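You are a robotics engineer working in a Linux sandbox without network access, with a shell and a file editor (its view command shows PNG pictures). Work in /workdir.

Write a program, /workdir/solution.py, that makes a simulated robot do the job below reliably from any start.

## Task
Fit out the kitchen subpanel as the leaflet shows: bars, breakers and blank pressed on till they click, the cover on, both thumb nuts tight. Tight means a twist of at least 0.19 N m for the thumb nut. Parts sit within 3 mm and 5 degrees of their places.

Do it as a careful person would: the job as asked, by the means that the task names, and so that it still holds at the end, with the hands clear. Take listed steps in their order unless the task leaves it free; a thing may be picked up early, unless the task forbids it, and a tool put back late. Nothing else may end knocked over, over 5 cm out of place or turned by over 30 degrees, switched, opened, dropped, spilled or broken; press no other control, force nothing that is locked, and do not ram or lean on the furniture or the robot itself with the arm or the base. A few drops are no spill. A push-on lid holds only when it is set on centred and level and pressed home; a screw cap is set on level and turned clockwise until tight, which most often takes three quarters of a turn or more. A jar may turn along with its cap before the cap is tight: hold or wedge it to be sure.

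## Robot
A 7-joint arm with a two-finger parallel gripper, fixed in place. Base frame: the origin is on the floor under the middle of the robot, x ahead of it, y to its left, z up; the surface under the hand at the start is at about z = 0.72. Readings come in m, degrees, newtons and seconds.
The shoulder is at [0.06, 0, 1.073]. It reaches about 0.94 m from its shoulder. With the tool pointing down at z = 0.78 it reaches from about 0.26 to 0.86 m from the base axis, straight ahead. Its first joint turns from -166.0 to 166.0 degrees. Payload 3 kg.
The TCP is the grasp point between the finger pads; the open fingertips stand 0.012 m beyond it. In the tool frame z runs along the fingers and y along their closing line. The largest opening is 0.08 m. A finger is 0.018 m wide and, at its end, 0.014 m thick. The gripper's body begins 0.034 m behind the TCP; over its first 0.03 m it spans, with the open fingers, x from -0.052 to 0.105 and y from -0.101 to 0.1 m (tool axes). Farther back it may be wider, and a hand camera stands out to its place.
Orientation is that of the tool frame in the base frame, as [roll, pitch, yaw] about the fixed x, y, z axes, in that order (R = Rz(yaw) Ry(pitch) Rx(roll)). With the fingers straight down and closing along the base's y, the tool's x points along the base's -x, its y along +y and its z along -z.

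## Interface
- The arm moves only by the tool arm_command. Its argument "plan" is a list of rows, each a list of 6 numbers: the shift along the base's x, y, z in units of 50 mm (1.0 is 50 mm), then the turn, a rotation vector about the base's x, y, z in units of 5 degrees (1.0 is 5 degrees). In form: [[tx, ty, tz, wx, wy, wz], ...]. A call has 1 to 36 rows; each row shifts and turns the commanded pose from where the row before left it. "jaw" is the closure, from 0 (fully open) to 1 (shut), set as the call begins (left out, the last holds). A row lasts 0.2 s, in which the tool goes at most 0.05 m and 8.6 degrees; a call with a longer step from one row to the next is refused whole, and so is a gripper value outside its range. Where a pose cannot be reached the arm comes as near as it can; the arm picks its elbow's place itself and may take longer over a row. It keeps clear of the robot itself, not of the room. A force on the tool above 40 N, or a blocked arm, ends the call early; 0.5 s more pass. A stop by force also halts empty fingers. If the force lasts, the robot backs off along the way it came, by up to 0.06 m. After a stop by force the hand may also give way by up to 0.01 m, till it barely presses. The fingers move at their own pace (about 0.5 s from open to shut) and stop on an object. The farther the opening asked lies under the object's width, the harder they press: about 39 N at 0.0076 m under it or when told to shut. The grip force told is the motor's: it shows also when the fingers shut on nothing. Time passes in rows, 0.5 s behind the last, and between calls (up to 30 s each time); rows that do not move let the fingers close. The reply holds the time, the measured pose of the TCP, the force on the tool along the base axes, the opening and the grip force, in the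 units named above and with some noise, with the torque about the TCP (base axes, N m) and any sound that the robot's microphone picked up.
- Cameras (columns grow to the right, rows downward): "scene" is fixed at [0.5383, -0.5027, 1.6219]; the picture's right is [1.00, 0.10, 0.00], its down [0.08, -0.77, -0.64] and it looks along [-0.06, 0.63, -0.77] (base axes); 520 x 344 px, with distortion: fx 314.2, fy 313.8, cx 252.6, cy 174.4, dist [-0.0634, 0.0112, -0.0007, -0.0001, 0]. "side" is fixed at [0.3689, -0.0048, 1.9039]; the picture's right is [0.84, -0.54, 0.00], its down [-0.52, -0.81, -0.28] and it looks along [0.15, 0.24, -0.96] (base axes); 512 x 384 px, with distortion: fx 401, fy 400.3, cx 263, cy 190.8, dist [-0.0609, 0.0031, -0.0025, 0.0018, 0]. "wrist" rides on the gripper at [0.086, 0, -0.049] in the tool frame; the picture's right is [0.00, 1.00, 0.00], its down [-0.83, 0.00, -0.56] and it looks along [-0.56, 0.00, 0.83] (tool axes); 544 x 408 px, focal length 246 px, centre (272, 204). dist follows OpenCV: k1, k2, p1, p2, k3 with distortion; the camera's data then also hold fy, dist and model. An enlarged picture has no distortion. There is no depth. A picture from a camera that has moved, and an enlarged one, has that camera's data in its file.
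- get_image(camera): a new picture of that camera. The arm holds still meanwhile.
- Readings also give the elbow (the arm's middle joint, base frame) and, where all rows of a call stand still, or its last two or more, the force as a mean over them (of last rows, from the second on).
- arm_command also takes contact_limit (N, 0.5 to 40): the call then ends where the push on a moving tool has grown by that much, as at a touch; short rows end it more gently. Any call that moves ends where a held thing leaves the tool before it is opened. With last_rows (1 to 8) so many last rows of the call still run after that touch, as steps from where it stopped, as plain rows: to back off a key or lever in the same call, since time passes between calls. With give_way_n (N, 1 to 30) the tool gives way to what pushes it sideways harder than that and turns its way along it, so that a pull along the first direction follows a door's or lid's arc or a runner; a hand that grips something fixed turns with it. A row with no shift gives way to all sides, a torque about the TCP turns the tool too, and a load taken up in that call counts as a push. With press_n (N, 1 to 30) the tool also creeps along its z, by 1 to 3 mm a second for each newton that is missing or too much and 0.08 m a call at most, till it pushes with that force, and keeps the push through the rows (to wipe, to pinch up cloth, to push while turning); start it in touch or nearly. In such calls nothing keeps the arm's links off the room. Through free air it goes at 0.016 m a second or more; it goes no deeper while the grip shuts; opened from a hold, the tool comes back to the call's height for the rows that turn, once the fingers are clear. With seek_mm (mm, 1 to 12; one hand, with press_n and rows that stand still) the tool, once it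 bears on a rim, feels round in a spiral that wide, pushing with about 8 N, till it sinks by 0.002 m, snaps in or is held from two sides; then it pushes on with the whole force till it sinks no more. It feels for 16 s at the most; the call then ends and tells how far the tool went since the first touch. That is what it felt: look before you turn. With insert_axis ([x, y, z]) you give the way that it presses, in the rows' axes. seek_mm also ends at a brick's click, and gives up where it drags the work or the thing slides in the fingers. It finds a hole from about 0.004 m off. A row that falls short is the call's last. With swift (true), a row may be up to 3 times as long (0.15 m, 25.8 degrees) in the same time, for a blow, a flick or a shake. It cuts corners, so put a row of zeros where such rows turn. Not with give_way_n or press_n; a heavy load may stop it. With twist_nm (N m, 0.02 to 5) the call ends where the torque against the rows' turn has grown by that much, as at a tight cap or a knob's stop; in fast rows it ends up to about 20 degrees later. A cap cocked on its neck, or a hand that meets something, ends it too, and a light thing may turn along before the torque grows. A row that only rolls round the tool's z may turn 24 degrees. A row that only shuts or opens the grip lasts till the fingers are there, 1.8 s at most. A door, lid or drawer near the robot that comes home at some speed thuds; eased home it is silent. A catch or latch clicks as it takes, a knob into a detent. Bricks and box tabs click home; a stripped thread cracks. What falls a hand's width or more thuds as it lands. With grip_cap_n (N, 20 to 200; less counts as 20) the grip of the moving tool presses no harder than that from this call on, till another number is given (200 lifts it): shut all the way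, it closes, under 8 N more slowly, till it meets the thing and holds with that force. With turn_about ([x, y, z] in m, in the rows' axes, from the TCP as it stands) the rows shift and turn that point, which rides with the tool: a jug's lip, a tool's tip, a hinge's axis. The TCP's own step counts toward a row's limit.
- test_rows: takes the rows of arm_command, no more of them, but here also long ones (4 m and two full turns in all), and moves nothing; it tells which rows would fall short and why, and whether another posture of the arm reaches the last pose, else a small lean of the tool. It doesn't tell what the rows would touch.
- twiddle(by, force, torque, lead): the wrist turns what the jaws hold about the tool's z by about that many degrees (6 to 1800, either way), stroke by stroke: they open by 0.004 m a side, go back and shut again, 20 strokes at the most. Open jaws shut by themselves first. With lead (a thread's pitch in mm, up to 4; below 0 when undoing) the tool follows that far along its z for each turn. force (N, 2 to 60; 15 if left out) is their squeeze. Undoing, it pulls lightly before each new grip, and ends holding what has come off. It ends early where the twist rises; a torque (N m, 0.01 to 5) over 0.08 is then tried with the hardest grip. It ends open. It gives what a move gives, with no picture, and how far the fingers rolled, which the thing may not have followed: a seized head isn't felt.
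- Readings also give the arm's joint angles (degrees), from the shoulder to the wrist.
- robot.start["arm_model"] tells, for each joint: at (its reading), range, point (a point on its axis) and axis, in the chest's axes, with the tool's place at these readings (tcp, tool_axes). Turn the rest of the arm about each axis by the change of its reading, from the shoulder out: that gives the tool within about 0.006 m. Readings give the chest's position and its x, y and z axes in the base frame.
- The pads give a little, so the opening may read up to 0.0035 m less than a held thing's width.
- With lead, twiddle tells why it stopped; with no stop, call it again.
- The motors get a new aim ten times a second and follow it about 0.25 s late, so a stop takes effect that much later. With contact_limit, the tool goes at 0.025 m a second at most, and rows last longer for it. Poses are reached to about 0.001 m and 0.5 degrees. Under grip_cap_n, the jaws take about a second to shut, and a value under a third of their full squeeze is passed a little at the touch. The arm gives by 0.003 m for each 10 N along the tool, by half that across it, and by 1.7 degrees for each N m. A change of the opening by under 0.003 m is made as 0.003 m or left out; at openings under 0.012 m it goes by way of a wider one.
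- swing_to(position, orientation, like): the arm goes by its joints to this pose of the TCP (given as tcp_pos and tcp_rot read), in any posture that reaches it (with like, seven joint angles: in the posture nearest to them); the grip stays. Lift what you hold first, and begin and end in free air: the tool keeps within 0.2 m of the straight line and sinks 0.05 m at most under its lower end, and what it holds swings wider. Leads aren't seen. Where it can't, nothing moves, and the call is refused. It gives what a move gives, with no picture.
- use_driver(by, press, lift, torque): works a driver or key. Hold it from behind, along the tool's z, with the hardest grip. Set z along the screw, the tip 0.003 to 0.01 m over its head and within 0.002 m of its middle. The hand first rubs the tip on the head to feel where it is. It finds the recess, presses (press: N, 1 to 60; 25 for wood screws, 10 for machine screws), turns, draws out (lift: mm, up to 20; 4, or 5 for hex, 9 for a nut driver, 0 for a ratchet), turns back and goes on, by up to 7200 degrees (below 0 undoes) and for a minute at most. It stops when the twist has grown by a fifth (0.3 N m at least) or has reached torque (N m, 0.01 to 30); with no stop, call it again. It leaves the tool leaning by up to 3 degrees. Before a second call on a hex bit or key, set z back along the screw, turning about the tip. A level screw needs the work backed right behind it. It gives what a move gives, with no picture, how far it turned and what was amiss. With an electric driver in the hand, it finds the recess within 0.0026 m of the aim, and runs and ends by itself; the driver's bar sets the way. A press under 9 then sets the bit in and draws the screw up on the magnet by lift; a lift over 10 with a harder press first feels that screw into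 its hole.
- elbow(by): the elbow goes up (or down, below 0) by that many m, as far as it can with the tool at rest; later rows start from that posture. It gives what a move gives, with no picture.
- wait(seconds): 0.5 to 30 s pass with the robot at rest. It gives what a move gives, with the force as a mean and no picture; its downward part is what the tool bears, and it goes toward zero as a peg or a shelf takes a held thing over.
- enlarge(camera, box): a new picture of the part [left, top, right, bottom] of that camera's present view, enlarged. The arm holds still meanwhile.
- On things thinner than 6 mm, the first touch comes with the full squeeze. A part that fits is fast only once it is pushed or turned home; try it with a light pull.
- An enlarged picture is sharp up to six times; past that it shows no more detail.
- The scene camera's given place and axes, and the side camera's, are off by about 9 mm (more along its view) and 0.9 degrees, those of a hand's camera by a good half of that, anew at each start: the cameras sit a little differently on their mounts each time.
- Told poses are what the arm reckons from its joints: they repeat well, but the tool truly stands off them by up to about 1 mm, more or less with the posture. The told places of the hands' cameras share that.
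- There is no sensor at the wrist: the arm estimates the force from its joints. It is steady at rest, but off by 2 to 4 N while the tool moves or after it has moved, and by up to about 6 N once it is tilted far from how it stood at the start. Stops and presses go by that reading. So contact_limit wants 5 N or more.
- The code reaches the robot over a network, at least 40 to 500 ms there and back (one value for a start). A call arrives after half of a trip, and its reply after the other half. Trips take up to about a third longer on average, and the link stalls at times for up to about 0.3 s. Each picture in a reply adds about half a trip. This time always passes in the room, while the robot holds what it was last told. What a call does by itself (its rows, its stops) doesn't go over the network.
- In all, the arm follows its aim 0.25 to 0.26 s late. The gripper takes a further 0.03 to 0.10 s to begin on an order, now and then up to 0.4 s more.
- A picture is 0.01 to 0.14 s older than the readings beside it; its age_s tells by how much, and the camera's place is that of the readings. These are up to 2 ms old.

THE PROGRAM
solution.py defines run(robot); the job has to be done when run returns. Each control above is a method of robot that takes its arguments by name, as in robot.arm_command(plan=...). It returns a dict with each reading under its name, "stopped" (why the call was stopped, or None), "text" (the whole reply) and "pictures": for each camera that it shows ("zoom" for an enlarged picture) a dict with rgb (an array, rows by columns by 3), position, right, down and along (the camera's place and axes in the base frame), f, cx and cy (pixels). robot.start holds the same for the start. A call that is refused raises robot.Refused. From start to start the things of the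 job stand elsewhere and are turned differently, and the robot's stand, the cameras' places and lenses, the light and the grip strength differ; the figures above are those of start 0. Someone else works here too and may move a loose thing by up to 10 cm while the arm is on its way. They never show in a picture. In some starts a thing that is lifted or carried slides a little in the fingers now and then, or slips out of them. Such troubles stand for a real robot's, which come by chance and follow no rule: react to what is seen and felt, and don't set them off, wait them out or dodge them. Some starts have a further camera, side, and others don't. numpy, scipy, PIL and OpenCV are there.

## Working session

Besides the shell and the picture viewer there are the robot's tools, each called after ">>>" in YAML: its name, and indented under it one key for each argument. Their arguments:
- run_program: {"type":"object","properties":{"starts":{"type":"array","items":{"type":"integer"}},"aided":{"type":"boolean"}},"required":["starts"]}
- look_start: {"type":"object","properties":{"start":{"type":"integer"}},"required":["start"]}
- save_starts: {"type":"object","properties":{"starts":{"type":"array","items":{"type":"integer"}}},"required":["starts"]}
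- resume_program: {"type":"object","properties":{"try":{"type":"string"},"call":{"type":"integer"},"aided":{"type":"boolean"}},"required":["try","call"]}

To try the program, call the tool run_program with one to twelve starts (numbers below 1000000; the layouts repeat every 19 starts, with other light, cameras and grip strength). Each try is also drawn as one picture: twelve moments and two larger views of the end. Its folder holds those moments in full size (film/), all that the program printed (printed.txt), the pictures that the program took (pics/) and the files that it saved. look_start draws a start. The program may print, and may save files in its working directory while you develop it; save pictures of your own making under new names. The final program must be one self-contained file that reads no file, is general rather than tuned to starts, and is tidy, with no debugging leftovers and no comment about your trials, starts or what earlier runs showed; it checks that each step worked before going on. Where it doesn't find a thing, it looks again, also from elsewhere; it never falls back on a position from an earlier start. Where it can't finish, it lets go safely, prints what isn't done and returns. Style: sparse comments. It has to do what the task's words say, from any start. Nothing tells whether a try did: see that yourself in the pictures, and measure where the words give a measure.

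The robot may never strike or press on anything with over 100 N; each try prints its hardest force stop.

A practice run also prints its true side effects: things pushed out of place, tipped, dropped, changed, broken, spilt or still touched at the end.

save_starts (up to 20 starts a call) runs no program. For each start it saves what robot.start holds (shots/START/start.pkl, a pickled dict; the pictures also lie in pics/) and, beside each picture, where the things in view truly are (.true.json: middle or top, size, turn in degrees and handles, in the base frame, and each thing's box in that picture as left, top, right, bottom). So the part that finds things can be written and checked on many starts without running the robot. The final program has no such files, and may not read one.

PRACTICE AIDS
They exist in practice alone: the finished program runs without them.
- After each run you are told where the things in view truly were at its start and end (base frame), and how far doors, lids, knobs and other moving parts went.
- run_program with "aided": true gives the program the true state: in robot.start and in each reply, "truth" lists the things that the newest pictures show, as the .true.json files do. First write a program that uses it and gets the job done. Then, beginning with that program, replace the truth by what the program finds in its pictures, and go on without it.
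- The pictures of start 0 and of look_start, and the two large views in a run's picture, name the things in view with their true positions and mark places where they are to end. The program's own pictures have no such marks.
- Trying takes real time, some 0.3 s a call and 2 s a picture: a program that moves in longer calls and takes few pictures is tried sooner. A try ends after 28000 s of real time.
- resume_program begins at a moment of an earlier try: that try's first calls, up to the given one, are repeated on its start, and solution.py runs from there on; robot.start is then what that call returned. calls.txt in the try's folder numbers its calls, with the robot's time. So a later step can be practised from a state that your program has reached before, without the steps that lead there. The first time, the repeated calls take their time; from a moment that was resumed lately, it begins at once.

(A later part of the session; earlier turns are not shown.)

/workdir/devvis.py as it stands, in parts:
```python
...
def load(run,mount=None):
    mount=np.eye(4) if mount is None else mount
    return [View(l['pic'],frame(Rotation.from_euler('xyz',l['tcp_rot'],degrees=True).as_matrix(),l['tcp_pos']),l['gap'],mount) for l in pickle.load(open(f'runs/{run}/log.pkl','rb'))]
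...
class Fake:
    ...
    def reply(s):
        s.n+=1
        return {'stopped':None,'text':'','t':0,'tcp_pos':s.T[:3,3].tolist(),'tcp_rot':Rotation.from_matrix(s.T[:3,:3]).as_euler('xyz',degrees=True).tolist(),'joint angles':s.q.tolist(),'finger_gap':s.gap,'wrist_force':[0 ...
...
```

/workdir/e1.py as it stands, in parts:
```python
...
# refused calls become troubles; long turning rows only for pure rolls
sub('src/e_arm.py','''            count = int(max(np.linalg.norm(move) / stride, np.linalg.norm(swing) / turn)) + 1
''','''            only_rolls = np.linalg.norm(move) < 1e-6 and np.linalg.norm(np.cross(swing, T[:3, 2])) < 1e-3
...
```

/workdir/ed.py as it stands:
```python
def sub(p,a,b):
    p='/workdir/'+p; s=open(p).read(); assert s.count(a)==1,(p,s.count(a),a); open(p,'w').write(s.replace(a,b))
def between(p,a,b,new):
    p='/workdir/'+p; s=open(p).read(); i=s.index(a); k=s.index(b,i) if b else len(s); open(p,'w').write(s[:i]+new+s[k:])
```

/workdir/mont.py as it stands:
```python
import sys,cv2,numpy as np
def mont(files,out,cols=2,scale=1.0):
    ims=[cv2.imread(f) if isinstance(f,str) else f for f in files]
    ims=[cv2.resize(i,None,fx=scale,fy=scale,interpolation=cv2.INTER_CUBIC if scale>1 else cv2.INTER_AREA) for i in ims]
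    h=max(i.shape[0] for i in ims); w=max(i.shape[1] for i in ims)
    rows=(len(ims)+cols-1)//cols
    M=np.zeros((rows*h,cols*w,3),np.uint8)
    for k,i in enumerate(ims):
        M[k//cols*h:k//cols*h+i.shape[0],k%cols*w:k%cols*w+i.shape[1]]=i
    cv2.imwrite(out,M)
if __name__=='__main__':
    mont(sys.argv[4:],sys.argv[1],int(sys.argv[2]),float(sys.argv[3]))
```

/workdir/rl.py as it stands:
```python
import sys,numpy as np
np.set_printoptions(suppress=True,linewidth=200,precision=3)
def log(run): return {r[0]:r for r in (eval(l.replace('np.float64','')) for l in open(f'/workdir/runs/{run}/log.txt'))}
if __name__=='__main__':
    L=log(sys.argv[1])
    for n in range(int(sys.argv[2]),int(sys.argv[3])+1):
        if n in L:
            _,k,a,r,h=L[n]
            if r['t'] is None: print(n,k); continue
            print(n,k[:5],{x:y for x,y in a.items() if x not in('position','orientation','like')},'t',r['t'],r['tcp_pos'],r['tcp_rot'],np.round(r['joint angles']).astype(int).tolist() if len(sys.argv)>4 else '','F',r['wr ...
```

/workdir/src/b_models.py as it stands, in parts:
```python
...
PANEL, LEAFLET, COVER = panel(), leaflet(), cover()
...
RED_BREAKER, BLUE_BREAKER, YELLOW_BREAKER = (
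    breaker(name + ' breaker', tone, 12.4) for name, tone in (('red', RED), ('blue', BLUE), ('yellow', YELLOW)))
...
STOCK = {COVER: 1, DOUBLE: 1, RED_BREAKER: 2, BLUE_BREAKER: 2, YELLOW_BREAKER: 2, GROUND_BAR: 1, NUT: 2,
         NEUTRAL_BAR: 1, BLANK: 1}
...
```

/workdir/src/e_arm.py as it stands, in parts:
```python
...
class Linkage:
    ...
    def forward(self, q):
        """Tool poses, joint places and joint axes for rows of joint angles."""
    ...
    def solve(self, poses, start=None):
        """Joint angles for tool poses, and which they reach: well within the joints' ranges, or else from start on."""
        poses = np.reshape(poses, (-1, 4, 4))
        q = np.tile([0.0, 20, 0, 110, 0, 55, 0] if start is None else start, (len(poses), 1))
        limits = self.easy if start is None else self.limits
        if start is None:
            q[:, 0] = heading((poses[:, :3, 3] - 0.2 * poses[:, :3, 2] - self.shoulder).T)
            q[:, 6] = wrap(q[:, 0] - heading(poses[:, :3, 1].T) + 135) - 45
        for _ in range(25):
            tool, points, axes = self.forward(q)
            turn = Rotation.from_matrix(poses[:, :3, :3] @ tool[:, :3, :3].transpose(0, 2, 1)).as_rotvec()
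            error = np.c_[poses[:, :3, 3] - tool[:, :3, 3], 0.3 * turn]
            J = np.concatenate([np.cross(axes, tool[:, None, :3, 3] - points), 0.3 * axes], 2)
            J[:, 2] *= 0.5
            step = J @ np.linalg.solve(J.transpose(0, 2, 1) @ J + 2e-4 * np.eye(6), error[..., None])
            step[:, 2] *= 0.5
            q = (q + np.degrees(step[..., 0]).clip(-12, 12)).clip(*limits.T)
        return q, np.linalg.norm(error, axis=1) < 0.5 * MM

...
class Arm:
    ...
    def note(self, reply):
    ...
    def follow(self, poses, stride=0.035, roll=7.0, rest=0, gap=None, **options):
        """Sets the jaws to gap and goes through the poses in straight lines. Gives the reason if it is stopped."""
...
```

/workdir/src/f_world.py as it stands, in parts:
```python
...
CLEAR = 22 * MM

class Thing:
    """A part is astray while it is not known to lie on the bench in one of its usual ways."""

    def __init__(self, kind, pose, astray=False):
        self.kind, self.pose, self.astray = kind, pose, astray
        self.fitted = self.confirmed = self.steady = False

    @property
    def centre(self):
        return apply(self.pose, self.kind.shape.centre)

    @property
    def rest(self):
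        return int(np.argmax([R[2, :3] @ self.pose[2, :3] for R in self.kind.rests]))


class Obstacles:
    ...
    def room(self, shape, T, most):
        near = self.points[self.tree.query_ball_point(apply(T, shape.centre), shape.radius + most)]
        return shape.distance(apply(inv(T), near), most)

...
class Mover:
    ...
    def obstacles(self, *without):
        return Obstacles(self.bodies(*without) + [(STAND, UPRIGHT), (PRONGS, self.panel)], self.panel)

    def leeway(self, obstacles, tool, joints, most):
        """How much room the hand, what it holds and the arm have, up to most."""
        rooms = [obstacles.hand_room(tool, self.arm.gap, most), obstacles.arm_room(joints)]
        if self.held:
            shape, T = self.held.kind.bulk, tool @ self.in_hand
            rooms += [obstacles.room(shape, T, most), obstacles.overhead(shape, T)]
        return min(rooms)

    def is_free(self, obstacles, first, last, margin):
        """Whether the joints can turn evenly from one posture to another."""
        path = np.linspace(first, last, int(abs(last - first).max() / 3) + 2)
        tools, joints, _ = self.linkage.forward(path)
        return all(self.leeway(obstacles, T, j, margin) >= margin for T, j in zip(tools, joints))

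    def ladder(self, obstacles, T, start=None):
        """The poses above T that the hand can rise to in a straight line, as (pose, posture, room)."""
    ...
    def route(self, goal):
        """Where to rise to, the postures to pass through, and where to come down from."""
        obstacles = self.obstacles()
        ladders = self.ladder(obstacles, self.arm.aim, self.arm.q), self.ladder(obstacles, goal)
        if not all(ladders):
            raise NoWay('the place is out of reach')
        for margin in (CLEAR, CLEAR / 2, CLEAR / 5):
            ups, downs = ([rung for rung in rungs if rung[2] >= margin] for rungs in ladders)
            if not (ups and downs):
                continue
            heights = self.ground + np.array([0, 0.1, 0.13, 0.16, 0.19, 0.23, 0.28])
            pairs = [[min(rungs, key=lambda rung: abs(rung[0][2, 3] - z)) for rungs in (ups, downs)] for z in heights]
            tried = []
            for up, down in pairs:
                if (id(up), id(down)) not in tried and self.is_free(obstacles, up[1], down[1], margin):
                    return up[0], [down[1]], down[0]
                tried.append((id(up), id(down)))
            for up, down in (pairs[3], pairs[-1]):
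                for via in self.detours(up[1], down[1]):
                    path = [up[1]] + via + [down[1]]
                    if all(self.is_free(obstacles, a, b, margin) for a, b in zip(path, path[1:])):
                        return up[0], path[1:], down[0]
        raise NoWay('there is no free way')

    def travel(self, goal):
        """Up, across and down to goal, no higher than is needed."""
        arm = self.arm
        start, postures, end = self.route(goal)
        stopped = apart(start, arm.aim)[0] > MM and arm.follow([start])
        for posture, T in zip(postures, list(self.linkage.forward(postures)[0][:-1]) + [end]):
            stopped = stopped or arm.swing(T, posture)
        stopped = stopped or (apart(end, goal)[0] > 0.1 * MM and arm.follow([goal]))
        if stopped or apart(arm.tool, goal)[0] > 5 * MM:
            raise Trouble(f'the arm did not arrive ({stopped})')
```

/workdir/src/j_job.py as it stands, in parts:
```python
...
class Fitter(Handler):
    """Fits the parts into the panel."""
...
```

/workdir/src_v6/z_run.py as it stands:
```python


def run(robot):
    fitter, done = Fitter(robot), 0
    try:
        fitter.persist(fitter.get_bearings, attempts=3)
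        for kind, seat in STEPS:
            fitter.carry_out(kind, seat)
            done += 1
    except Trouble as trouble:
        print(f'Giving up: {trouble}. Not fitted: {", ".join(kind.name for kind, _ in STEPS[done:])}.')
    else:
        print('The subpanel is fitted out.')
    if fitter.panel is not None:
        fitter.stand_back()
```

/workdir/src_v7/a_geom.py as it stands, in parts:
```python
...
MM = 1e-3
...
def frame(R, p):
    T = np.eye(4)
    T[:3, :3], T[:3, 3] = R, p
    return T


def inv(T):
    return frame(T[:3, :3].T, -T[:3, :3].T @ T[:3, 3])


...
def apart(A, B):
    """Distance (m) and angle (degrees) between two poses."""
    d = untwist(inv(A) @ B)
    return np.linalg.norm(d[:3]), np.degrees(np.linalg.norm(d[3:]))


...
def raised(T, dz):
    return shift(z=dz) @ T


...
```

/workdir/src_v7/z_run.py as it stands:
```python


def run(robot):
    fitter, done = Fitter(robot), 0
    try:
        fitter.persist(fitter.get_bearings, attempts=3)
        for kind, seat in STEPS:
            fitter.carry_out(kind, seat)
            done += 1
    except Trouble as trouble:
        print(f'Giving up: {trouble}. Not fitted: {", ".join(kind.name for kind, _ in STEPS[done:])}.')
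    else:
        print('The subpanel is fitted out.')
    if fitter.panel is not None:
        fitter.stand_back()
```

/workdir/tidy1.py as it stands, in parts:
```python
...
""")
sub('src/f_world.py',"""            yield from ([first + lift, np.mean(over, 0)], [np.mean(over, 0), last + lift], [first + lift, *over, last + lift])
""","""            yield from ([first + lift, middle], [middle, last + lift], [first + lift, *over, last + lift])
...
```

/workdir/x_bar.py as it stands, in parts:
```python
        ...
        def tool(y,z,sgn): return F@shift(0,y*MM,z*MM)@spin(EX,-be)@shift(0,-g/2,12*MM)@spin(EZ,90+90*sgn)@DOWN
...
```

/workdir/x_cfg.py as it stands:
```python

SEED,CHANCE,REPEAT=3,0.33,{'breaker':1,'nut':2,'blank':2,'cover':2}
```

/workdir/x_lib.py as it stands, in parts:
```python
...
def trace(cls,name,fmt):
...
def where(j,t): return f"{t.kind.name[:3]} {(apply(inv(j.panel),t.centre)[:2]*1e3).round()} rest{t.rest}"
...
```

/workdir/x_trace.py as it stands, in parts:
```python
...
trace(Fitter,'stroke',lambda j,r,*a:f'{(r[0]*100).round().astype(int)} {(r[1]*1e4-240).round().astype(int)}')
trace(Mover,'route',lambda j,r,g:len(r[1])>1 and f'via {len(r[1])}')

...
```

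View /workdir/v/a.png

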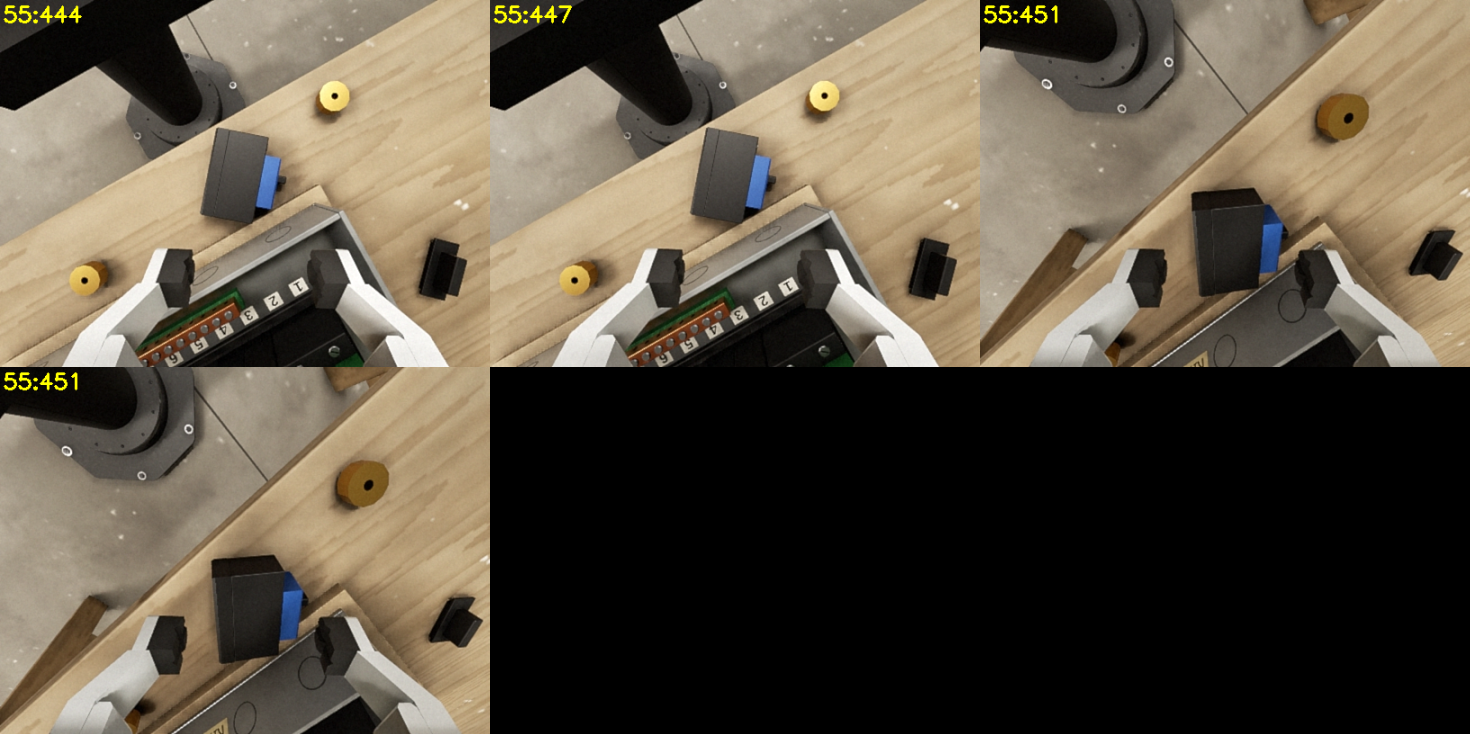

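```bash
cd /workdir && cat devvis.py | head -20; cat > t_tight.py <<'EOF'
exec(open('/workdir/replay.py').read())
import sys
KINDS={k.name:k for k in list(STOCK)+[LEAFLET]}
run='040_start55'; C=pickle.load(open(f'runs/{run}/ck_8.pkl','rb')); L=rl.log(run)
class R:
    start=C['start']; Refused=Exception
j=Fitter(R); j.panel=C['panel']; j.things=[]
for n,T,f in C['things']: j.things.append(Thing(KINDS[n],T)); j.things[-1].fitted=f
def at(n): j.arm.note(dict(L[n][3],text='')); j.arm.aim=j.arm.tool
at(454); t=[t for t in j.things if t.kind is BLUE_BREAKER and not t.fitted][0]; j.held=t; j.in_hand=inv(j.arm.tool)@t.pose
at(455); ob=j.obstacles(); print(j.linkage.limits.T)
print('model err',apart(j.linkage.forward(j.arm.q)[0][0],j.arm.tool))
for r in j.ladder(ob,j.arm.aim,j.arm.q): print(r[0][:3,3].round(3),r[1].round(),round(r[2]*1e3,1))
q,ok=j.linkage.solve([raised(j.arm.aim,z) for z in np.arange(0,.2,.025)],j.arm.q); print(q.round(),ok)
path=np.linspace(j.arm.q,L[456][2]['like'],12); tools,joints,_=j.linkage.forward(path)
for T,jj in zip(tools,joints): print(T[:3,3].round(3),round(j.leeway(ob,T,jj,.03)*1e3,1))
at(456); print('at stop',j.leeway(ob,j.arm.tool,j.linkage.forward(j.arm.q)[1][0],.03))
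EOF
python3 t_tight.py
```

```text
for f in sorted(__import__('glob').glob('/workdir/'+__import__('os').environ.get('SRC','src')+'/[a-y]_*.py')): exec(compile(open(f).read(),f,'exec'))
import pickle,glob,json,time
from mont import mont
def load(run,mount=None):
    mount=np.eye(4) if mount is None else mount
    return [View(l['pic'],frame(Rotation.from_euler('xyz',l['tcp_rot'],degrees=True).as_matrix(),l['tcp_pos']),l['gap'],mount) for l in pickle.load(open(f'runs/{run}/log.pkl','rb'))]
def startview(s):
    d=pickle.load(open(f'shots/{s}/start.pkl','rb')); return View(d['pictures']['wrist'],frame(Rotation.from_euler('xyz',d['tcp_rot'],degrees=True).as_matrix(),d['tcp_pos']),0.08,np.eye(4))
PAL=np.array([[90,70,40],[0,0,0],[255,0,0],[0,80,255],[0,220,0],[255,255,0],[255,120,0],[255,0,255],[255,255,255],[140,140,140]],np.uint8)
def tonepic(v):
    m=v.maps[...,:10]/255*[.8,1,1,1,1,1.02,1,1,1.05,.9]; o=PAL[m.argmax(2)]; o[m.max(2)<0.4]=(0,160,160); return o[:,:,::-1].copy()
def draw(v,items,s=2):
    im=cv2.resize(v.rgb.astype(np.uint8)[:,:,::-1],None,fx=s,fy=s,interpolation=cv2.INTER_CUBIC)
    for sh,T in items:
        e=Edges(v,sh,T,[])
        if len(e.index)<3: continue
        for p in v.project(apply(T,sh.points[e.index])): cv2.circle(im,tuple(((p+0.5)*s*8-4).astype(int)),5,(255,255,0),-1,cv2.LINE_AA,3)
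    return im
def tw(T): return (untwist(T)*[1e3,1e3,1e3,57.3,57.3,57.3]).round(2)
np.set_printoptions(suppress=True,linewidth=160,precision=4)
[[-162.5  -97.5 -162.5    7.5 -162.5  -31.5 -207.5]
 [ 162.5   97.5  162.5  172.5  162.5  177.5  117.5]]
model err (np.float64(0.0003553251488695309), np.float64(0.0684265831409841))
[0.326 0.075 0.798] [ 14.   3.  10. 169.  73.  12.  -8.] 8.9
[[ 14.   3.  10. 169.  73.  12.  -8.]
 [ 13.  -6.   9. 172.  58.  15.   6.]
 [  9. -15.  11. 172.  46.  21.  16.]
 [  5. -23.  13. 172.  39.  28.  23.]
 [  3. -31.  14. 172.  35.  35.  26.]
 [  1. -37.  14. 172.  32.  42.  29.]
 [ -1. -42.  14. 172.  30.  49.  30.]
 [ -2. -46.  14. 172.  28.  54.  32.]] [ True False False False False False False False]
[0.326 0.075 0.798] 8.8
[0.34  0.081 0.806] -0.8
[0.354 0.086 0.815] 8.1
[0.368 0.092 0.824] 16.5
[0.382 0.097 0.834] 23.4
[0.395 0.102 0.845] 27.2
[0.408 0.107 0.856] 30.0
[0.42  0.112 0.867] 30.0
[0.432 0.117 0.879] 30.0
[0.444 0.122 0.892] 30.0
[0.455 0.126 0.905] 30.0
[0.466 0.131 0.919] 30.0
at stop 0.006091123051761382
```

```bash
cd /workdir && cp -r src src_v8 && grep -h -o "'[^']*short[^']*'" runs/039_*/log.txt runs/040_*/log.txt | sed 's/[0-9.]\+/N/g' | sort | uniq -c | sort -rn | head; python3 - <<'EOF'
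from ed import *
sub('src/e_arm.py',"""        limits = self.easy if start is None else self.limits
""","""        limits, shares = self.easy if start is None else self.limits, np.tile([1, 1, 0.5, 1, 1, 1, 1], (len(poses), 1))
""")
sub('src/e_arm.py',"""            J = np.concatenate([np.cross(axes, tool[:, None, :3, 3] - points), 0.3 * axes], 2)
            J[:, 2] *= 0.5
            step = J @ np.linalg.solve(J.transpose(0, 2, 1) @ J + 2e-4 * np.eye(6), error[..., None])
            step[:, 2] *= 0.5
            q = (q + np.degrees(step[..., 0]).clip(-12, 12)).clip(*limits.T)
""","""            J = np.concatenate([np.cross(axes, tool[:, None, :3, 3] - points), 0.3 * axes], 2) * shares[..., None]
            step = J @ np.linalg.solve(J.transpose(0, 2, 1) @ J + 2e-4 * np.eye(6), error[..., None])
            q = (q + np.degrees(step[..., 0] * shares).clip(-12, 12)).clip(*limits.T)
            if start is not None:  # a folded elbow swings aside instead
                shares[:, 3] = np.where(q[:, 3] < limits[3, 1], 1, 0.1)
""")
sub('src/f_world.py',"""    def is_free(self, obstacles, first, last, margin):
        \"\"\"Whether the joints can turn evenly from one posture to another.\"\"\"
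        path = np.linspace(first, last, int(abs(last - first).max() / 3) + 2)
        tools, joints, _ = self.linkage.forward(path)
        return all(self.leeway(obstacles, T, j, margin) >= margin for T, j in zip(tools, joints))
""","""    def is_free(self, obstacles, first, last, margin):
        \"\"\"Whether the joints can turn evenly from one posture to another.\"\"\"
        tools, joints, _ = self.linkage.forward(between(first, last, 3 * margin / CLEAR))
        return all(self.leeway(obstacles, T, j, margin) >= margin for T, j in zip(tools, joints))
""")
sub('src/f_world.py',"""class Thing:
""",'''def between(first, last, degrees):
    return np.linspace(first, last, int(abs(last - first).max() / degrees) + 2)


class Thing:
''')
sub('src/f_world.py',"""        \"\"\"Where to rise to, the postures to pass through, and where to come down from.\"\"\"""",
"""        \"\"\"Where to rise to, the postures to pass through, where to come down from, and the room on the way.\"\"\"""")
sub('src/f_world.py',"return up[0], [down[1]], down[0]\n","return up[0], [down[1]], down[0], margin\n")
sub('src/f_world.py',"return up[0], path[1:], down[0]\n","return up[0], path[1:], down[0], margin\n")
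sub('src/f_world.py',"""    def travel(self, goal):
""",'''    def edge_along(self, goal, posture):
        """Like the arm's swing, but slowly and by feel where there is little room."""
        arm, obstacles, path = self.arm, self.obstacles(), between(self.arm.q, posture, 1)[1:]
        tools, joints, _ = self.linkage.forward(path)
        tools[-1] = goal
        tight = [self.leeway(obstacles, T, j, CLEAR / 2) < CLEAR / 2 for T, j in zip(tools, joints)]
        for slow, stretch in itertools.groupby(range(len(path)), tight.__getitem__):
            stretch = list(stretch)
            if arm.follow(tools[stretch], contact_limit=15) if slow else arm.swing(tools[stretch[-1]], path[stretch[-1]]):
                break
        return arm.reply['stopped']

    def travel(self, goal):
''')
sub('src/f_world.py',"""        start, postures, end = self.route(goal)
        stopped = apart(start, arm.aim)[0] > MM and arm.follow([start])
        for posture, T in zip(postures, list(self.linkage.forward(postures)[0][:-1]) + [end]):
            stopped = stopped or arm.swing(T, posture)
""","""        start, postures, end, margin = self.route(goal)
        stopped = apart(start, arm.aim)[0] > MM and arm.follow([start])
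        swing = self.edge_along if margin < CLEAR / 2 or apart(start, arm.tool)[0] > 5 * MM else arm.swing
        for posture, T in zip(postures, list(self.linkage.forward(postures)[0][:-1]) + [end]):
            stopped = stopped or swing(T, posture)
""")
sub('x_trace.py',"""trace(Mover,'route',lambda j,r,g:len(r[1])>1 and f'via {len(r[1])}')""","""trace(Mover,'route',lambda j,r,g:(len(r[1])>1 or r[3]<CLEAR) and f'via {len(r[1])} margin {r[3]*1e3:.0f}')
trace(Mover,'edge_along',lambda j,r,*a:f'stop {r}')""")
EOF
./build.sh; python3 t_tight.py | head -22
```

```text
      2 'out of reach, approached as far as the arm can: row N (row N: the arm is stretched; short by N m and N degrees)'
2491 solution.py
[[-162.5  -97.5 -162.5    7.5 -162.5  -31.5 -207.5]
 [ 162.5   97.5  162.5  172.5  162.5  177.5  117.5]]
model err (np.float64(0.0003553251488695309), np.float64(0.0684265831409841))
[0.326 0.075 0.798] [ 14.   3.  10. 169.  73.  12.  -8.] 8.9
[[ 14.   3.  10. 169.  73.  12.  -8.]
 [  5.  -6.  18. 172.  60.  16.   5.]
 [-30. -20.  54. 172.  65.  31.   4.]
 [-38. -39.  64. 172.  71.  51.   2.]
 [-38. -50.  62. 172.  69.  61.   4.]
 [-34. -52.  55. 172.  62.  64.   8.]
 [-26. -50.  42. 172.  52.  62.  15.]
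 [-12. -48.  25. 172.  37.  59.  25.]] [ True False False False False False False  True]
[0.326 0.075 0.798] 8.8
[0.34  0.081 0.806] -0.8
[0.354 0.086 0.815] 8.1
[0.368 0.092 0.824] 16.5
[0.382 0.097 0.834] 23.4
[0.395 0.102 0.845] 27.2
[0.408 0.107 0.856] 30.0
[0.42  0.112 0.867] 30.0
[0.432 0.117 0.879] 30.0
[0.444 0.122 0.892] 30.0
```

```bash
cd /workdir && cp src_v8/e_arm.py src/e_arm.py && cat >> t_tight.py <<'EOF'
at(455); P=[raised(j.arm.aim,z) for z in np.arange(0,.2,.025)]; q,ok=j.linkage.solve(P,j.arm.q)
for T,U in zip(P,j.linkage.forward(q)[0]): print((U[:3,3]-T[:3,3]).round(4),round(apart(T,U)[1],2))
EOF
python3 t_tight.py | tail -8; grep -h "short" runs/039_*/log.txt runs/040_*/log.txt | cut -c1-600
```

```text
[-0.  0. -0.] 0.0
[0.009 0.004 0.004] 0.99
[0.032 0.012 0.02 ] 3.68
[0.039 0.015 0.03 ] 4.83
[0.036 0.014 0.034] 4.88
[0.029 0.011 0.03 ] 4.12
[0.018 0.007 0.021] 2.76
[0.006 0.002 0.007] 0.92
(86, 'arm_command', {'plan': 16}, {'t': 164.9, 'tcp_pos': [0.7321, 0.4528, 0.7417], 'tcp_rot': [-172.0, 0.0, -0.1], 'joint angles': [31.2, 85.4, 4.9, 27.8, 2.2, 62.6, -149.4], 'wrist_force': [-0.7, 0.3, -0.1], 'wrist_torque': [-0.04, -0.18, 0.02], 'finger_gap': 0.0229, 'stopped': None}, ['out of reach, approached as far as the arm can: row 14 (row 14: the arm is stretched; short by 0.004 m and 0.0 degrees)'])
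(117, 'arm_command', {'plan': 16}, {'t': 223.5, 'tcp_pos': [0.2909, 0.7859, 0.7429], 'tcp_rot': [171.9, -0.1, -168.8], 'joint angles': [73.0, 87.2, -0.4, 25.0, 4.9, 60.8, 59.7], 'wrist_force': [2.9, -0.5, -1.0], 'wrist_torque': [0.09, 0.34, -0.02], 'finger_gap': 0.0232, 'stopped': None}, ['out of reach, approached as far as the arm can: row 15 (row 15: the arm is stretched; short by 0.005 m and 0.0 degrees)'])
```

```bash
cd /workdir && cat >> t_tight.py <<'EOF'
at(455); goal=frame(Rotation.from_euler('xyz',L[460][3]['tcp_rot'],degrees=True).as_matrix(),L[460][3]['tcp_pos']); t0=time.time()
try:
    r=j.route(goal); print('route',r[0][:3,3],[q.round() for q in r[1]],r[3])
except NoWay as e: print('NoWay',e)
print(time.time()-t0)
EOF
python3 t_tight.py | tail -2; python3 - <<'EOF'
import rl,glob
for run in sorted(glob.glob('/workdir/runs/0[34][09]_start*')):
    run=run.split('/')[-1]
    try: L=rl.log(run)
    except Exception: continue
    for n,(_,k,a,r,h) in L.items():
        if any('short' in x for x in h) and run[:3] in('039','040'): print(run,n)
EOF
```

```text
NoWay there is no free way
0.11820363998413086
039_start42 86
039_start46 117
```

```bash
cd /workdir; printf "\nSEED,CHANCE,REPEAT=3,0.4,{'nut':1,'blank':1}\n" > x_cfg.py && ./build.sh src/z_run.py x_lib.py x_trace.py x_all.py x_exa.py x_slip.py x_cfg.py
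```

```text
2645 solution.py
```

>>> run_program:
  starts: [1,4,7,8,10,55]

```text
start 1: the program ran to its end; ended at 1721 s after 815 calls; force stops 0; side effects: none; picture: runs/041_start1/film.png
truly, at the start (base frame, m): subpanel cover middle [0.604, -0.311, 0.737], turned -8.0 degrees; neutral bar middle [0.416, 0.361, 0.728], turned -6.0 degrees; ground bar middle [0.632, 0.406, 0.728], turned 122.0 degrees; double breaker middle [0.74, 0.396, 0.745], turned -64.0 degrees; red breaker middle [0.71, 0.274, 0.732], turned -117.0 degrees; blue breaker middle [0.487, 0.438, 0.732], turned 112.0 degrees; yellow breaker middle [0.33, 0.525, 0.732], turned -132.0 degrees; yellow breaker middle [0.591, 0.298, 0.732], turned 23.0 degrees; red breaker middle [0.518, 0.583, 0.732], turned 58.0 degrees; blue breaker middle [0.341, 0.125, 0.732], turned -82.0 degrees; thumb nut middle [0.321, 0.236, 0.728], turned -142.0 degrees; thumb nut middle [0.397, -0.147, 0.728], turned -41.0 degrees; filler blank middle [0.414, 0.269, 0.732], turned 125.0 degrees
truly, at the end (base frame, m): subpanel cover middle [0.521, 0.049, 0.805], turned 90.0 degrees; neutral bar middle [0.592, 0.05, 0.746], turned 90.0 degrees; ground bar middle [0.448, 0.05, 0.746], turned -90.0 degrees; double breaker middle [0.52, 0.14, 0.776], turned -90.0 degrees; red breaker middle [0.52, 0.102, 0.776], turned -90.0 degrees; blue breaker middle [0.52, 0.076, 0.776], turned -90.0 degrees; yellow breaker middle [0.52, -0.002, 0.776], turned -90.0 degrees; yellow breaker middle [0.52, 0.024, 0.776], turned -90.0 degrees; red breaker middle [0.52, -0.027, 0.776], turned -90.0 degrees; blue breaker middle [0.52, -0.053, 0.776], turned -90.0 degrees; thumb nut middle [0.52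, -0.088, 0.799], turned 110.0 degrees; thumb nut middle [0.52, 0.188, 0.799], turned 92.0 degrees; filler blank middle [0.521, 0.049, 0.799], turned -90.0 degrees
Trouble: the thumb nut slipped out.
Trouble: the nut has fallen onto a stud.
Trouble: the blank slipped out.
The subpanel is fitted out.

start 4: the program ran to its end; ended at 1708 s after 963 calls; force stops 0; side effects: none; picture: runs/041_start4/film.png
truly, at the start (base frame, m): subpanel cover middle [0.661, -0.213, 0.737], turned 8.0 degrees; neutral bar middle [0.656, 0.597, 0.728], turned 25.0 degrees; ground bar middle [0.766, 0.443, 0.728], turned 0.0 degrees; double breaker middle [0.731, 0.363, 0.754], turned -94.0 degrees; red breaker middle [0.638, 0.336, 0.732], turned 116.0 degrees; blue breaker middle [0.619, 0.455, 0.732], turned -104.0 degrees; yellow breaker middle [0.451, 0.479, 0.732], turned -9.0 degrees; yellow breaker middle [0.522, 0.412, 0.732], turned -128.0 degrees; red breaker middle [0.417, 0.331, 0.732], turned -158.0 degrees; blue breaker middle [0.788, 0.221, 0.732], turned 33.0 degrees; thumb nut middle [0.453, 0.235, 0.728], turned 147.0 degrees; thumb nut middle [0.457, -0.029, 0.728], turned 167.0 degrees; filler blank middle [0.476, 0.606, 0.732], turned -103.0 degrees
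truly, at the end (base frame, m): subpanel cover middle [0.621, 0.1, 0.805], turned 90.0 degrees; neutral bar middle [0.692, 0.1, 0.746], turned -90.0 degrees; ground bar middle [0.548, 0.1, 0.746], turned -90.0 degrees; double breaker middle [0.62, 0.19, 0.776], turned -90.0 degrees; red breaker middle [0.62, 0.152, 0.776], turned -90.0 degrees; blue breaker middle [0.62, -0.003, 0.776], turned -90.0 degrees; yellow breaker middle [0.62, 0.048, 0.776], turned -90.0 degrees; yellow breaker middle [0.62, 0.074, 0.776], turned -90.0 degrees; red breaker middle [0.62, 0.023, 0.776], turned -90.0 degrees; blue breaker middle [0.62, 0.126, 0.776], turned -90.0 degrees; thumb nut middle [0.62, -0.038, 0.799], turned -36.0 degrees; thumb nut middle [0.62, 0.238, 0.799], turned -64.0 degrees; filler blank middle [0.621, 0.1, 0.799], turned -91.0 degrees
Trouble: the thumb nut slipped out.
Trouble: the nut has fallen onto a stud.
Trouble: the thumb nut slipped out.
Trouble: the blank slipped out.
The subpanel is fitted out.

start 7: the program ran to its end; ended at 1657 s after 1013 calls; force stops 0; side effects: none; picture: runs/041_start7/film.png
truly, at the start (base frame, m): subpanel cover middle [0.814, -0.093, 0.737], turned 35.0 degrees; neutral bar middle [0.198, 0.527, 0.728], turned -47.0 degrees; ground bar middle [0.161, 0.487, 0.728], turned -56.0 degrees; double breaker middle [0.352, 0.654, 0.745], turned 44.0 degrees; red breaker middle [0.117, 0.405, 0.732], turned -166.0 degrees; blue breaker middle [0.31, 0.532, 0.732], turned 133.0 degrees; yellow breaker middle [0.342, 0.368, 0.732], turned 70.0 degrees; yellow breaker middle [0.418, 0.479, 0.732], turned -58.0 degrees; red breaker middle [0.254, 0.277, 0.732], turned -78.0 degrees; blue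 breaker middle [0.457, 0.404, 0.732], turned 161.0 degrees; thumb nut middle [0.655, 0.038, 0.728], turned 120.0 degrees; thumb nut middle [0.418, 0.322, 0.728], turned 139.0 degrees; filler blank middle [0.483, 0.618, 0.732], turned 22.0 degrees
truly, at the end (base frame, m): subpanel cover middle [0.545, 0.191, 0.805], turned 135.0 degrees; neutral bar middle [0.595, 0.242, 0.746], turned -45.0 degrees; ground bar middle [0.494, 0.14, 0.746], turned -45.0 degrees; double breaker middle [0.481, 0.255, 0.776], turned -45.0 degrees; red breaker middle [0.508, 0.227, 0.776], turned -45.0 degrees; blue breaker middle [0.526, 0.209, 0.776], turned -45.0 degrees; yellow breaker middle [0.581, 0.154, 0.776], turned -45.0 degrees; yellow breaker middle [0.563, 0.173, 0.776], turned -45.0 degrees; red breaker middle [0.599, 0.136, 0.776], turned -45.0 degrees; blue breaker middle [0.617, 0.118, 0.776], turned -45.0 degrees; thumb nut middle [0.642, 0.093, 0.799], turned -123.0 degrees; thumb nut middle [0.447, 0.288, 0.799], turned 108.0 degrees; filler blank middle [0.545, 0.191, 0.799], turned -45.0 degrees
Trouble: the ground bar slipped out.
Trouble: the arm did not arrive (the held thing left the tool; the commanded pose is now the measured one).
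Trouble: the arm did not arrive (the held thing left the tool; the commanded pose is now the measured one).
Trouble: the thumb nut slipped out.
Trouble: something is in the way of the thumb nut.
Trouble: something is in the way of the thumb nut.
Trouble: the blank slipped out.
Trouble: the arm did not arrive (the held thing left the tool; the commanded pose is now the measured one).
The subpanel is fitted out.

start 8: the program ran to its end; ended at 1621 s after 1010 calls; force stops 0; side effects: none; picture: runs/041_start8/film.png
truly, at the start (base frame, m): subpanel cover middle [0.769, 0.061, 0.737], turned 27.0 degrees; neutral bar middle [0.294, 0.776, 0.728], turned 11.0 degrees; ground bar middle [0.207, 0.564, 0.728], turned 70.0 degrees; double breaker middle [0.327, 0.501, 0.745], turned 74.0 degrees; red breaker middle [0.559, 0.493, 0.732], turned 27.0 degrees; blue breaker middle [0.081, 0.424, 0.732], turned -131.0 degrees; yellow breaker middle [0.056, 0.627, 0.732], turned -23.0 degrees; yellow breaker middle [0.345, 0.631, 0.732], turned -169.0 degrees; red breaker middle [0.264, 0.295, 0.732], turned -24.0 degrees; blue breaker middle [0.256, 0.428, 0.732], turned 51.0 degrees; thumb nut middle [0.655, 0.346, 0.728], turned 7.0 degrees; thumb nut middle [0.184, 0.38, 0.728], turned -76.0 degrees; filler blank middle [0.148, 0.728, 0.732], turned -130.0 degrees
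truly, at the end (base frame, m): subpanel cover middle [0.474, 0.333, 0.805], turned 135.0 degrees; neutral bar middle [0.525, 0.383, 0.746], turned -45.0 degrees; ground bar middle [0.423, 0.281, 0.746], turned 135.0 degrees; double breaker middle [0.41, 0.396, 0.776], turned -45.0 degrees; red breaker middle [0.528, 0.278, 0.776], turned -45.0 degrees; blue breaker middle [0.547, 0.259, 0.776], turned -45.0 degrees; yellow breaker middle [0.51, 0.296, 0.776], turned -45.0 degrees; yellow breaker middle [0.492, 0.314, 0.776], turned -45.0 degrees; red breaker middle [0.437, 0.369, 0.776], turned -45.0 degrees; blue breaker middle [0.456, 0.351, 0.776], turned -45.0 degrees; thumb nut middle [0.571, 0.235, 0.799], turned -66.0 degrees; thumb nut middle [0.376, 0.43, 0.799], turned -85.0 degrees; filler blank middle [0.474, 0.333, 0.799], turned 135.0 degrees
Trouble: the ground bar slipped out.
Trouble: the yellow breaker is not where it was.
Trouble: the thumb nut slipped out.
Trouble: the nut has fallen onto a stud.
Trouble: the blank slipped out.
The subpanel is fitted out.

start 10: the program ran to its end; ended at 1650 s after 983 calls; force stops 0; side effects: none; picture: runs/041_start10/film.png
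truly, at the start (base frame, m): subpanel cover middle [0.678, 0.116, 0.737], turned -141.0 degrees; neutral bar middle [-0.062, 0.589, 0.728], turned -166.0 degrees; ground bar middle [0.05, 0.539, 0.73], turned 34.0 degrees; double breaker middle [0.506, 0.515, 0.745], turned 78.0 degrees; red breaker middle [0.291, 0.501, 0.754], turned -61.0 degrees; blue breaker middle [0.199, 0.506, 0.732], turned 160.0 degrees; yellow breaker middle [0.332, 0.675, 0.732], turned 38.0 degrees; yellow breaker middle [0.087, 0.718, 0.732], turned -80.0 degrees; red breaker middle [0.114, 0.445, 0.754], turned -41.0 degrees; blue breaker middle [0.17, 0.403, 0.732], turned 161.0 degrees; thumb nut middle [0.255, 0.231, 0.728], turned 11.0 degrees; thumb nut middle [0.363, 0.175, 0.728], turned 123.0 degrees; filler blank middle [0.216, 0.626, 0.732], turned 93.0 degrees
truly, at the end (base frame, m): subpanel cover middle [0.404, 0.331, 0.805], turned -45.0 degrees; neutral bar middle [0.454, 0.383, 0.746], turned 135.0 degrees; ground bar middle [0.352, 0.281, 0.746], turned -45.0 degrees; double breaker middle [0.339, 0.396, 0.776], turned -45.0 degrees; red breaker middle [0.458, 0.278, 0.776], turned -45.0 degrees; blue breaker middle [0.385, 0.351, 0.776], turned -45.0 degrees; yellow breaker middle [0.421, 0.314, 0.776], turned -45.0 degrees; yellow breaker middle [0.44, 0.296, 0.776], turned -45.0 degrees; red breaker middle [0.367, 0.369, 0.776], turned -45.0 degrees; blue breaker middle [0.476, 0.259, 0.776], turned -44.0 degrees; thumb nut middle [0.306, 0.43, 0.799], turned 12.0 degrees; thumb nut middle [0.501, 0.235, 0.799], turned -171.0 degrees; filler blank middle [0.404, 0.331, 0.799], turned 135.0 degrees
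Trouble: the arm did not arrive (stopped in row 1: the held thing left the tool; the commanded pose is now the measured one).
Trouble: the thumb nut slipped out.
Trouble: the arm did not arrive (the held thing left the tool; the commanded pose is now the measured one).
Trouble: the thumb nut slipped out.
Trouble: the arm did not arrive (the held thing left the tool; the commanded pose is now the measured one).
The subpanel is fitted out.

start 55: the program ran to its end; ended at 1833 s after 988 calls; force stops 0; side effects: none; picture: runs/041_start55/film.png
truly, at the start (base frame, m): subpanel cover middle [0.494, -0.428, 0.737], turned 78.0 degrees; neutral bar middle [0.404, 0.213, 0.728], turned 62.0 degrees; ground bar middle [0.539, 0.44, 0.728], turned 108.0 degrees; double breaker middle [0.845, 0.147, 0.745], turned 5.0 degrees; red breaker middle [0.393, 0.347, 0.732], turned -40.0 degrees; blue breaker middle [0.716, 0.141, 0.732], turned 169.0 degrees; yellow breaker middle [0.383, 0.461, 0.732], turned -100.0 degrees; yellow breaker middle [0.638, 0.159, 0.732], turned -102.0 degrees; red breaker middle [0.636, 0.327, 0.732], turned 147.0 degrees; blue breaker middle [0.36, 0.061, 0.732], turned 3.0 degrees; thumb nut middle [0.368, -0.109, 0.728], turned 64.0 degrees; thumb nut middle [0.335, 0.166, 0.728], turned -101.0 degrees; filler blank middle [0.526, 0.178, 0.732], turned -134.0 degrees
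truly, at the end (base frame, m): subpanel cover middle [0.52, -0.05, 0.805], turned -90.0 degrees; neutral bar middle [0.592, -0.05, 0.746], turned 90.0 degrees; ground bar middle [0.448, -0.05, 0.746], turned -90.0 degrees; double breaker middle [0.52, 0.04, 0.776], turned -90.0 degrees; red breaker middle [0.52, 0.002, 0.776], turned -90.0 degrees; blue breaker middle [0.52, -0.024, 0.776], turned -90.0 degrees; yellow breaker middle [0.52, -0.102, 0.776], turned -90.0 degrees; yellow breaker middle [0.52, -0.076, 0.776], turned -90.0 degrees; red breaker middle [0.52, -0.127, 0.776], turned -90.0 degrees; blue breaker middle [0.52, -0.153, 0.776], turned -90.0 degrees; thumb nut middle [0.52, 0.088, 0.799], turned 122.0 degrees; thumb nut middle [0.52, -0.188, 0.799], turned 157.0 degrees; filler blank middle [0.52, -0.05, 0.799], turned -90.0 degrees; subpanel leaflet middle [0.852, -0.178, 0.853], turned -85.0 degrees
Trouble: the ground bar met something over its place.
Trouble: the arm did not arrive (stopped in row 3: the held thing left the tool; the commanded pose is now the measured one).
Trouble: the red breaker is not where it was.
Trouble: there is no free way.
Trouble: the arm did not arrive (stopped in row 2: the held thing left the tool; the commanded pose is now the measured one).
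Trouble: the thumb nut slipped out.
Trouble: the nut has fallen onto a stud.
Trouble: the thumb nut slipped out.
Trouble: the nut has fallen onto a stud.
Trouble: the blank slipped out.
The subpanel is fitted out.
```

```bash
cd /workdir; grep -c EXC runs/041_*/trace.txt | tr '\n' ' '; echo; grep -h "margin" runs/041_*/trace.txt | awk '{print $3,$5}' | sort | uniq -c; grep -h edge_along runs/041_*/trace.txt; sed -n 2,22p runs/041_start55/trace.txt | cut -c1-150; grep -n -B3 -A6 'no free way' runs/041_start55/trace.txt | cut -c1-150; grep -B6 -A3 'in the way' runs/041_start7/trace.txt | cut -c1-150
```

```text
runs/041_start1/trace.txt:0 runs/041_start10/trace.txt:0 runs/041_start4/trace.txt:0 runs/041_start55/trace.txt:0 runs/041_start7/trace.txt:0 runs/041_start8/trace.txt:0 
      1 1 11
      1 1 4
      1 2 11
      1 2 22
  edge_along stop None n560
  edge_along stop None n570
  edge_along stop None n230
stock ['lea [128. 330.] rest0', 'cov [378. -26.] rest0', 'dou [-197.  326.] rest2', 'red [-376.  116.] rest2', 'red [-397. -127.] rest2', 'blu [-191. 
checkpoint 0 57
ground bar
  route via 2 margin 22 n57
  inspect True gro [-490.   19.] rest1 n63
  roll done n73
  inspect True gro [-486.    7.] rest0 n76
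  take tilt 0 w 11.6 gap 11.3 grip 30.2 F -1.6 n83
  sight hand 0.87 [-0.2 -0.2 -0.2 -0.8 -0.1  0. ] panel 0.77 [-0.2  0.1 -0. ] n88
  lower_to: TROUBLE the ground bar met something over its place n89
  !! the ground bar met something over its place n89
  forget gro [  0. -48.] rest0 n90
  examine True gro [ -2. -16.] rest1 z 27 up [ 0.    0.99 -0.13] astray True cpu 7 n115
  way_back rank 1 cost 86 w 21 n115
  take tilt 8 w 20.7 gap 20.5 grip 29.6 F -1.9 n126
  set_down tilt 1 ag 0.87 inhand [-0.7 -0.4 -0.1 -0.1  0.1  0.1] n134
  examine True gro [-524.   44.] rest1 z 7 up [ 0.    0.99 -0.17] astray False cpu 5 n140
  inspect True gro [-524.   44.] rest1 n140
  inspect True gro [-523.   43.] rest1 n143
  roll done n153
  inspect True gro [-530.   56.] rest0 n156
133-  route via 1 margin 4 n558
134-  edge_along stop None n560
135-  take tilt 13 w 45.4 gap 47.3 grip 29.9 F -2.7 n565
136:  route: TROUBLE there is no free way n565
137:  route: TROUBLE there is no free way n565
138:  set_down: TROUBLE there is no free way n565
139:  !! there is no free way n565
140-  edge_along stop None n570
141-  set_down tilt 14 ag 0.84 inhand [-0.4  1.   1.3 -0.1 -1.6  0.8] n575
142-  inspect True blu [-400.   46.] rest2 n578
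143-  take tilt 20 w 44.0 gap 43.9 grip 29.5 F -1.2 n585
144-  set_down tilt 70 ag 0.94 inhand [-0.2  0.1  1.1 -0.1 -0.2  0.2] n592
145-  inspect True blu [-376.   20.] rest0 n595
  way_back NONE n637
  way_back NONE n637
  shove [-0.0392 -0.0386  0.    ] n645
  examine True thu [-191. -140.] rest0 z 13 up [ 1.   -0.    0.01] astray True cpu 4 n652
  inspect True thu [-191. -140.] rest0 n652
  way_back rank 0 cost 36 w 26 n652
  take: TROUBLE something is in the way of the thumb nut n656
  !! something is in the way of the thumb nut n656
  examine True thu [-191. -140.] rest0 z 13 up [ 1.   -0.    0.01] astray True cpu 5 n667
  inspect True thu [-191. -140.] rest0 n667
  way_back rank 0 cost 36 w 26 n667
  take: TROUBLE something is in the way of the thumb nut n671
  !! something is in the way of the thumb nut n671
  examine True thu [-191. -140.] rest0 z 13 up [ 1.   -0.    0.01] astray True cpu 5 n680
  inspect True thu [-191. -140.] rest0 n680
  way_back rank 0 cost 36 w 26 n680
```

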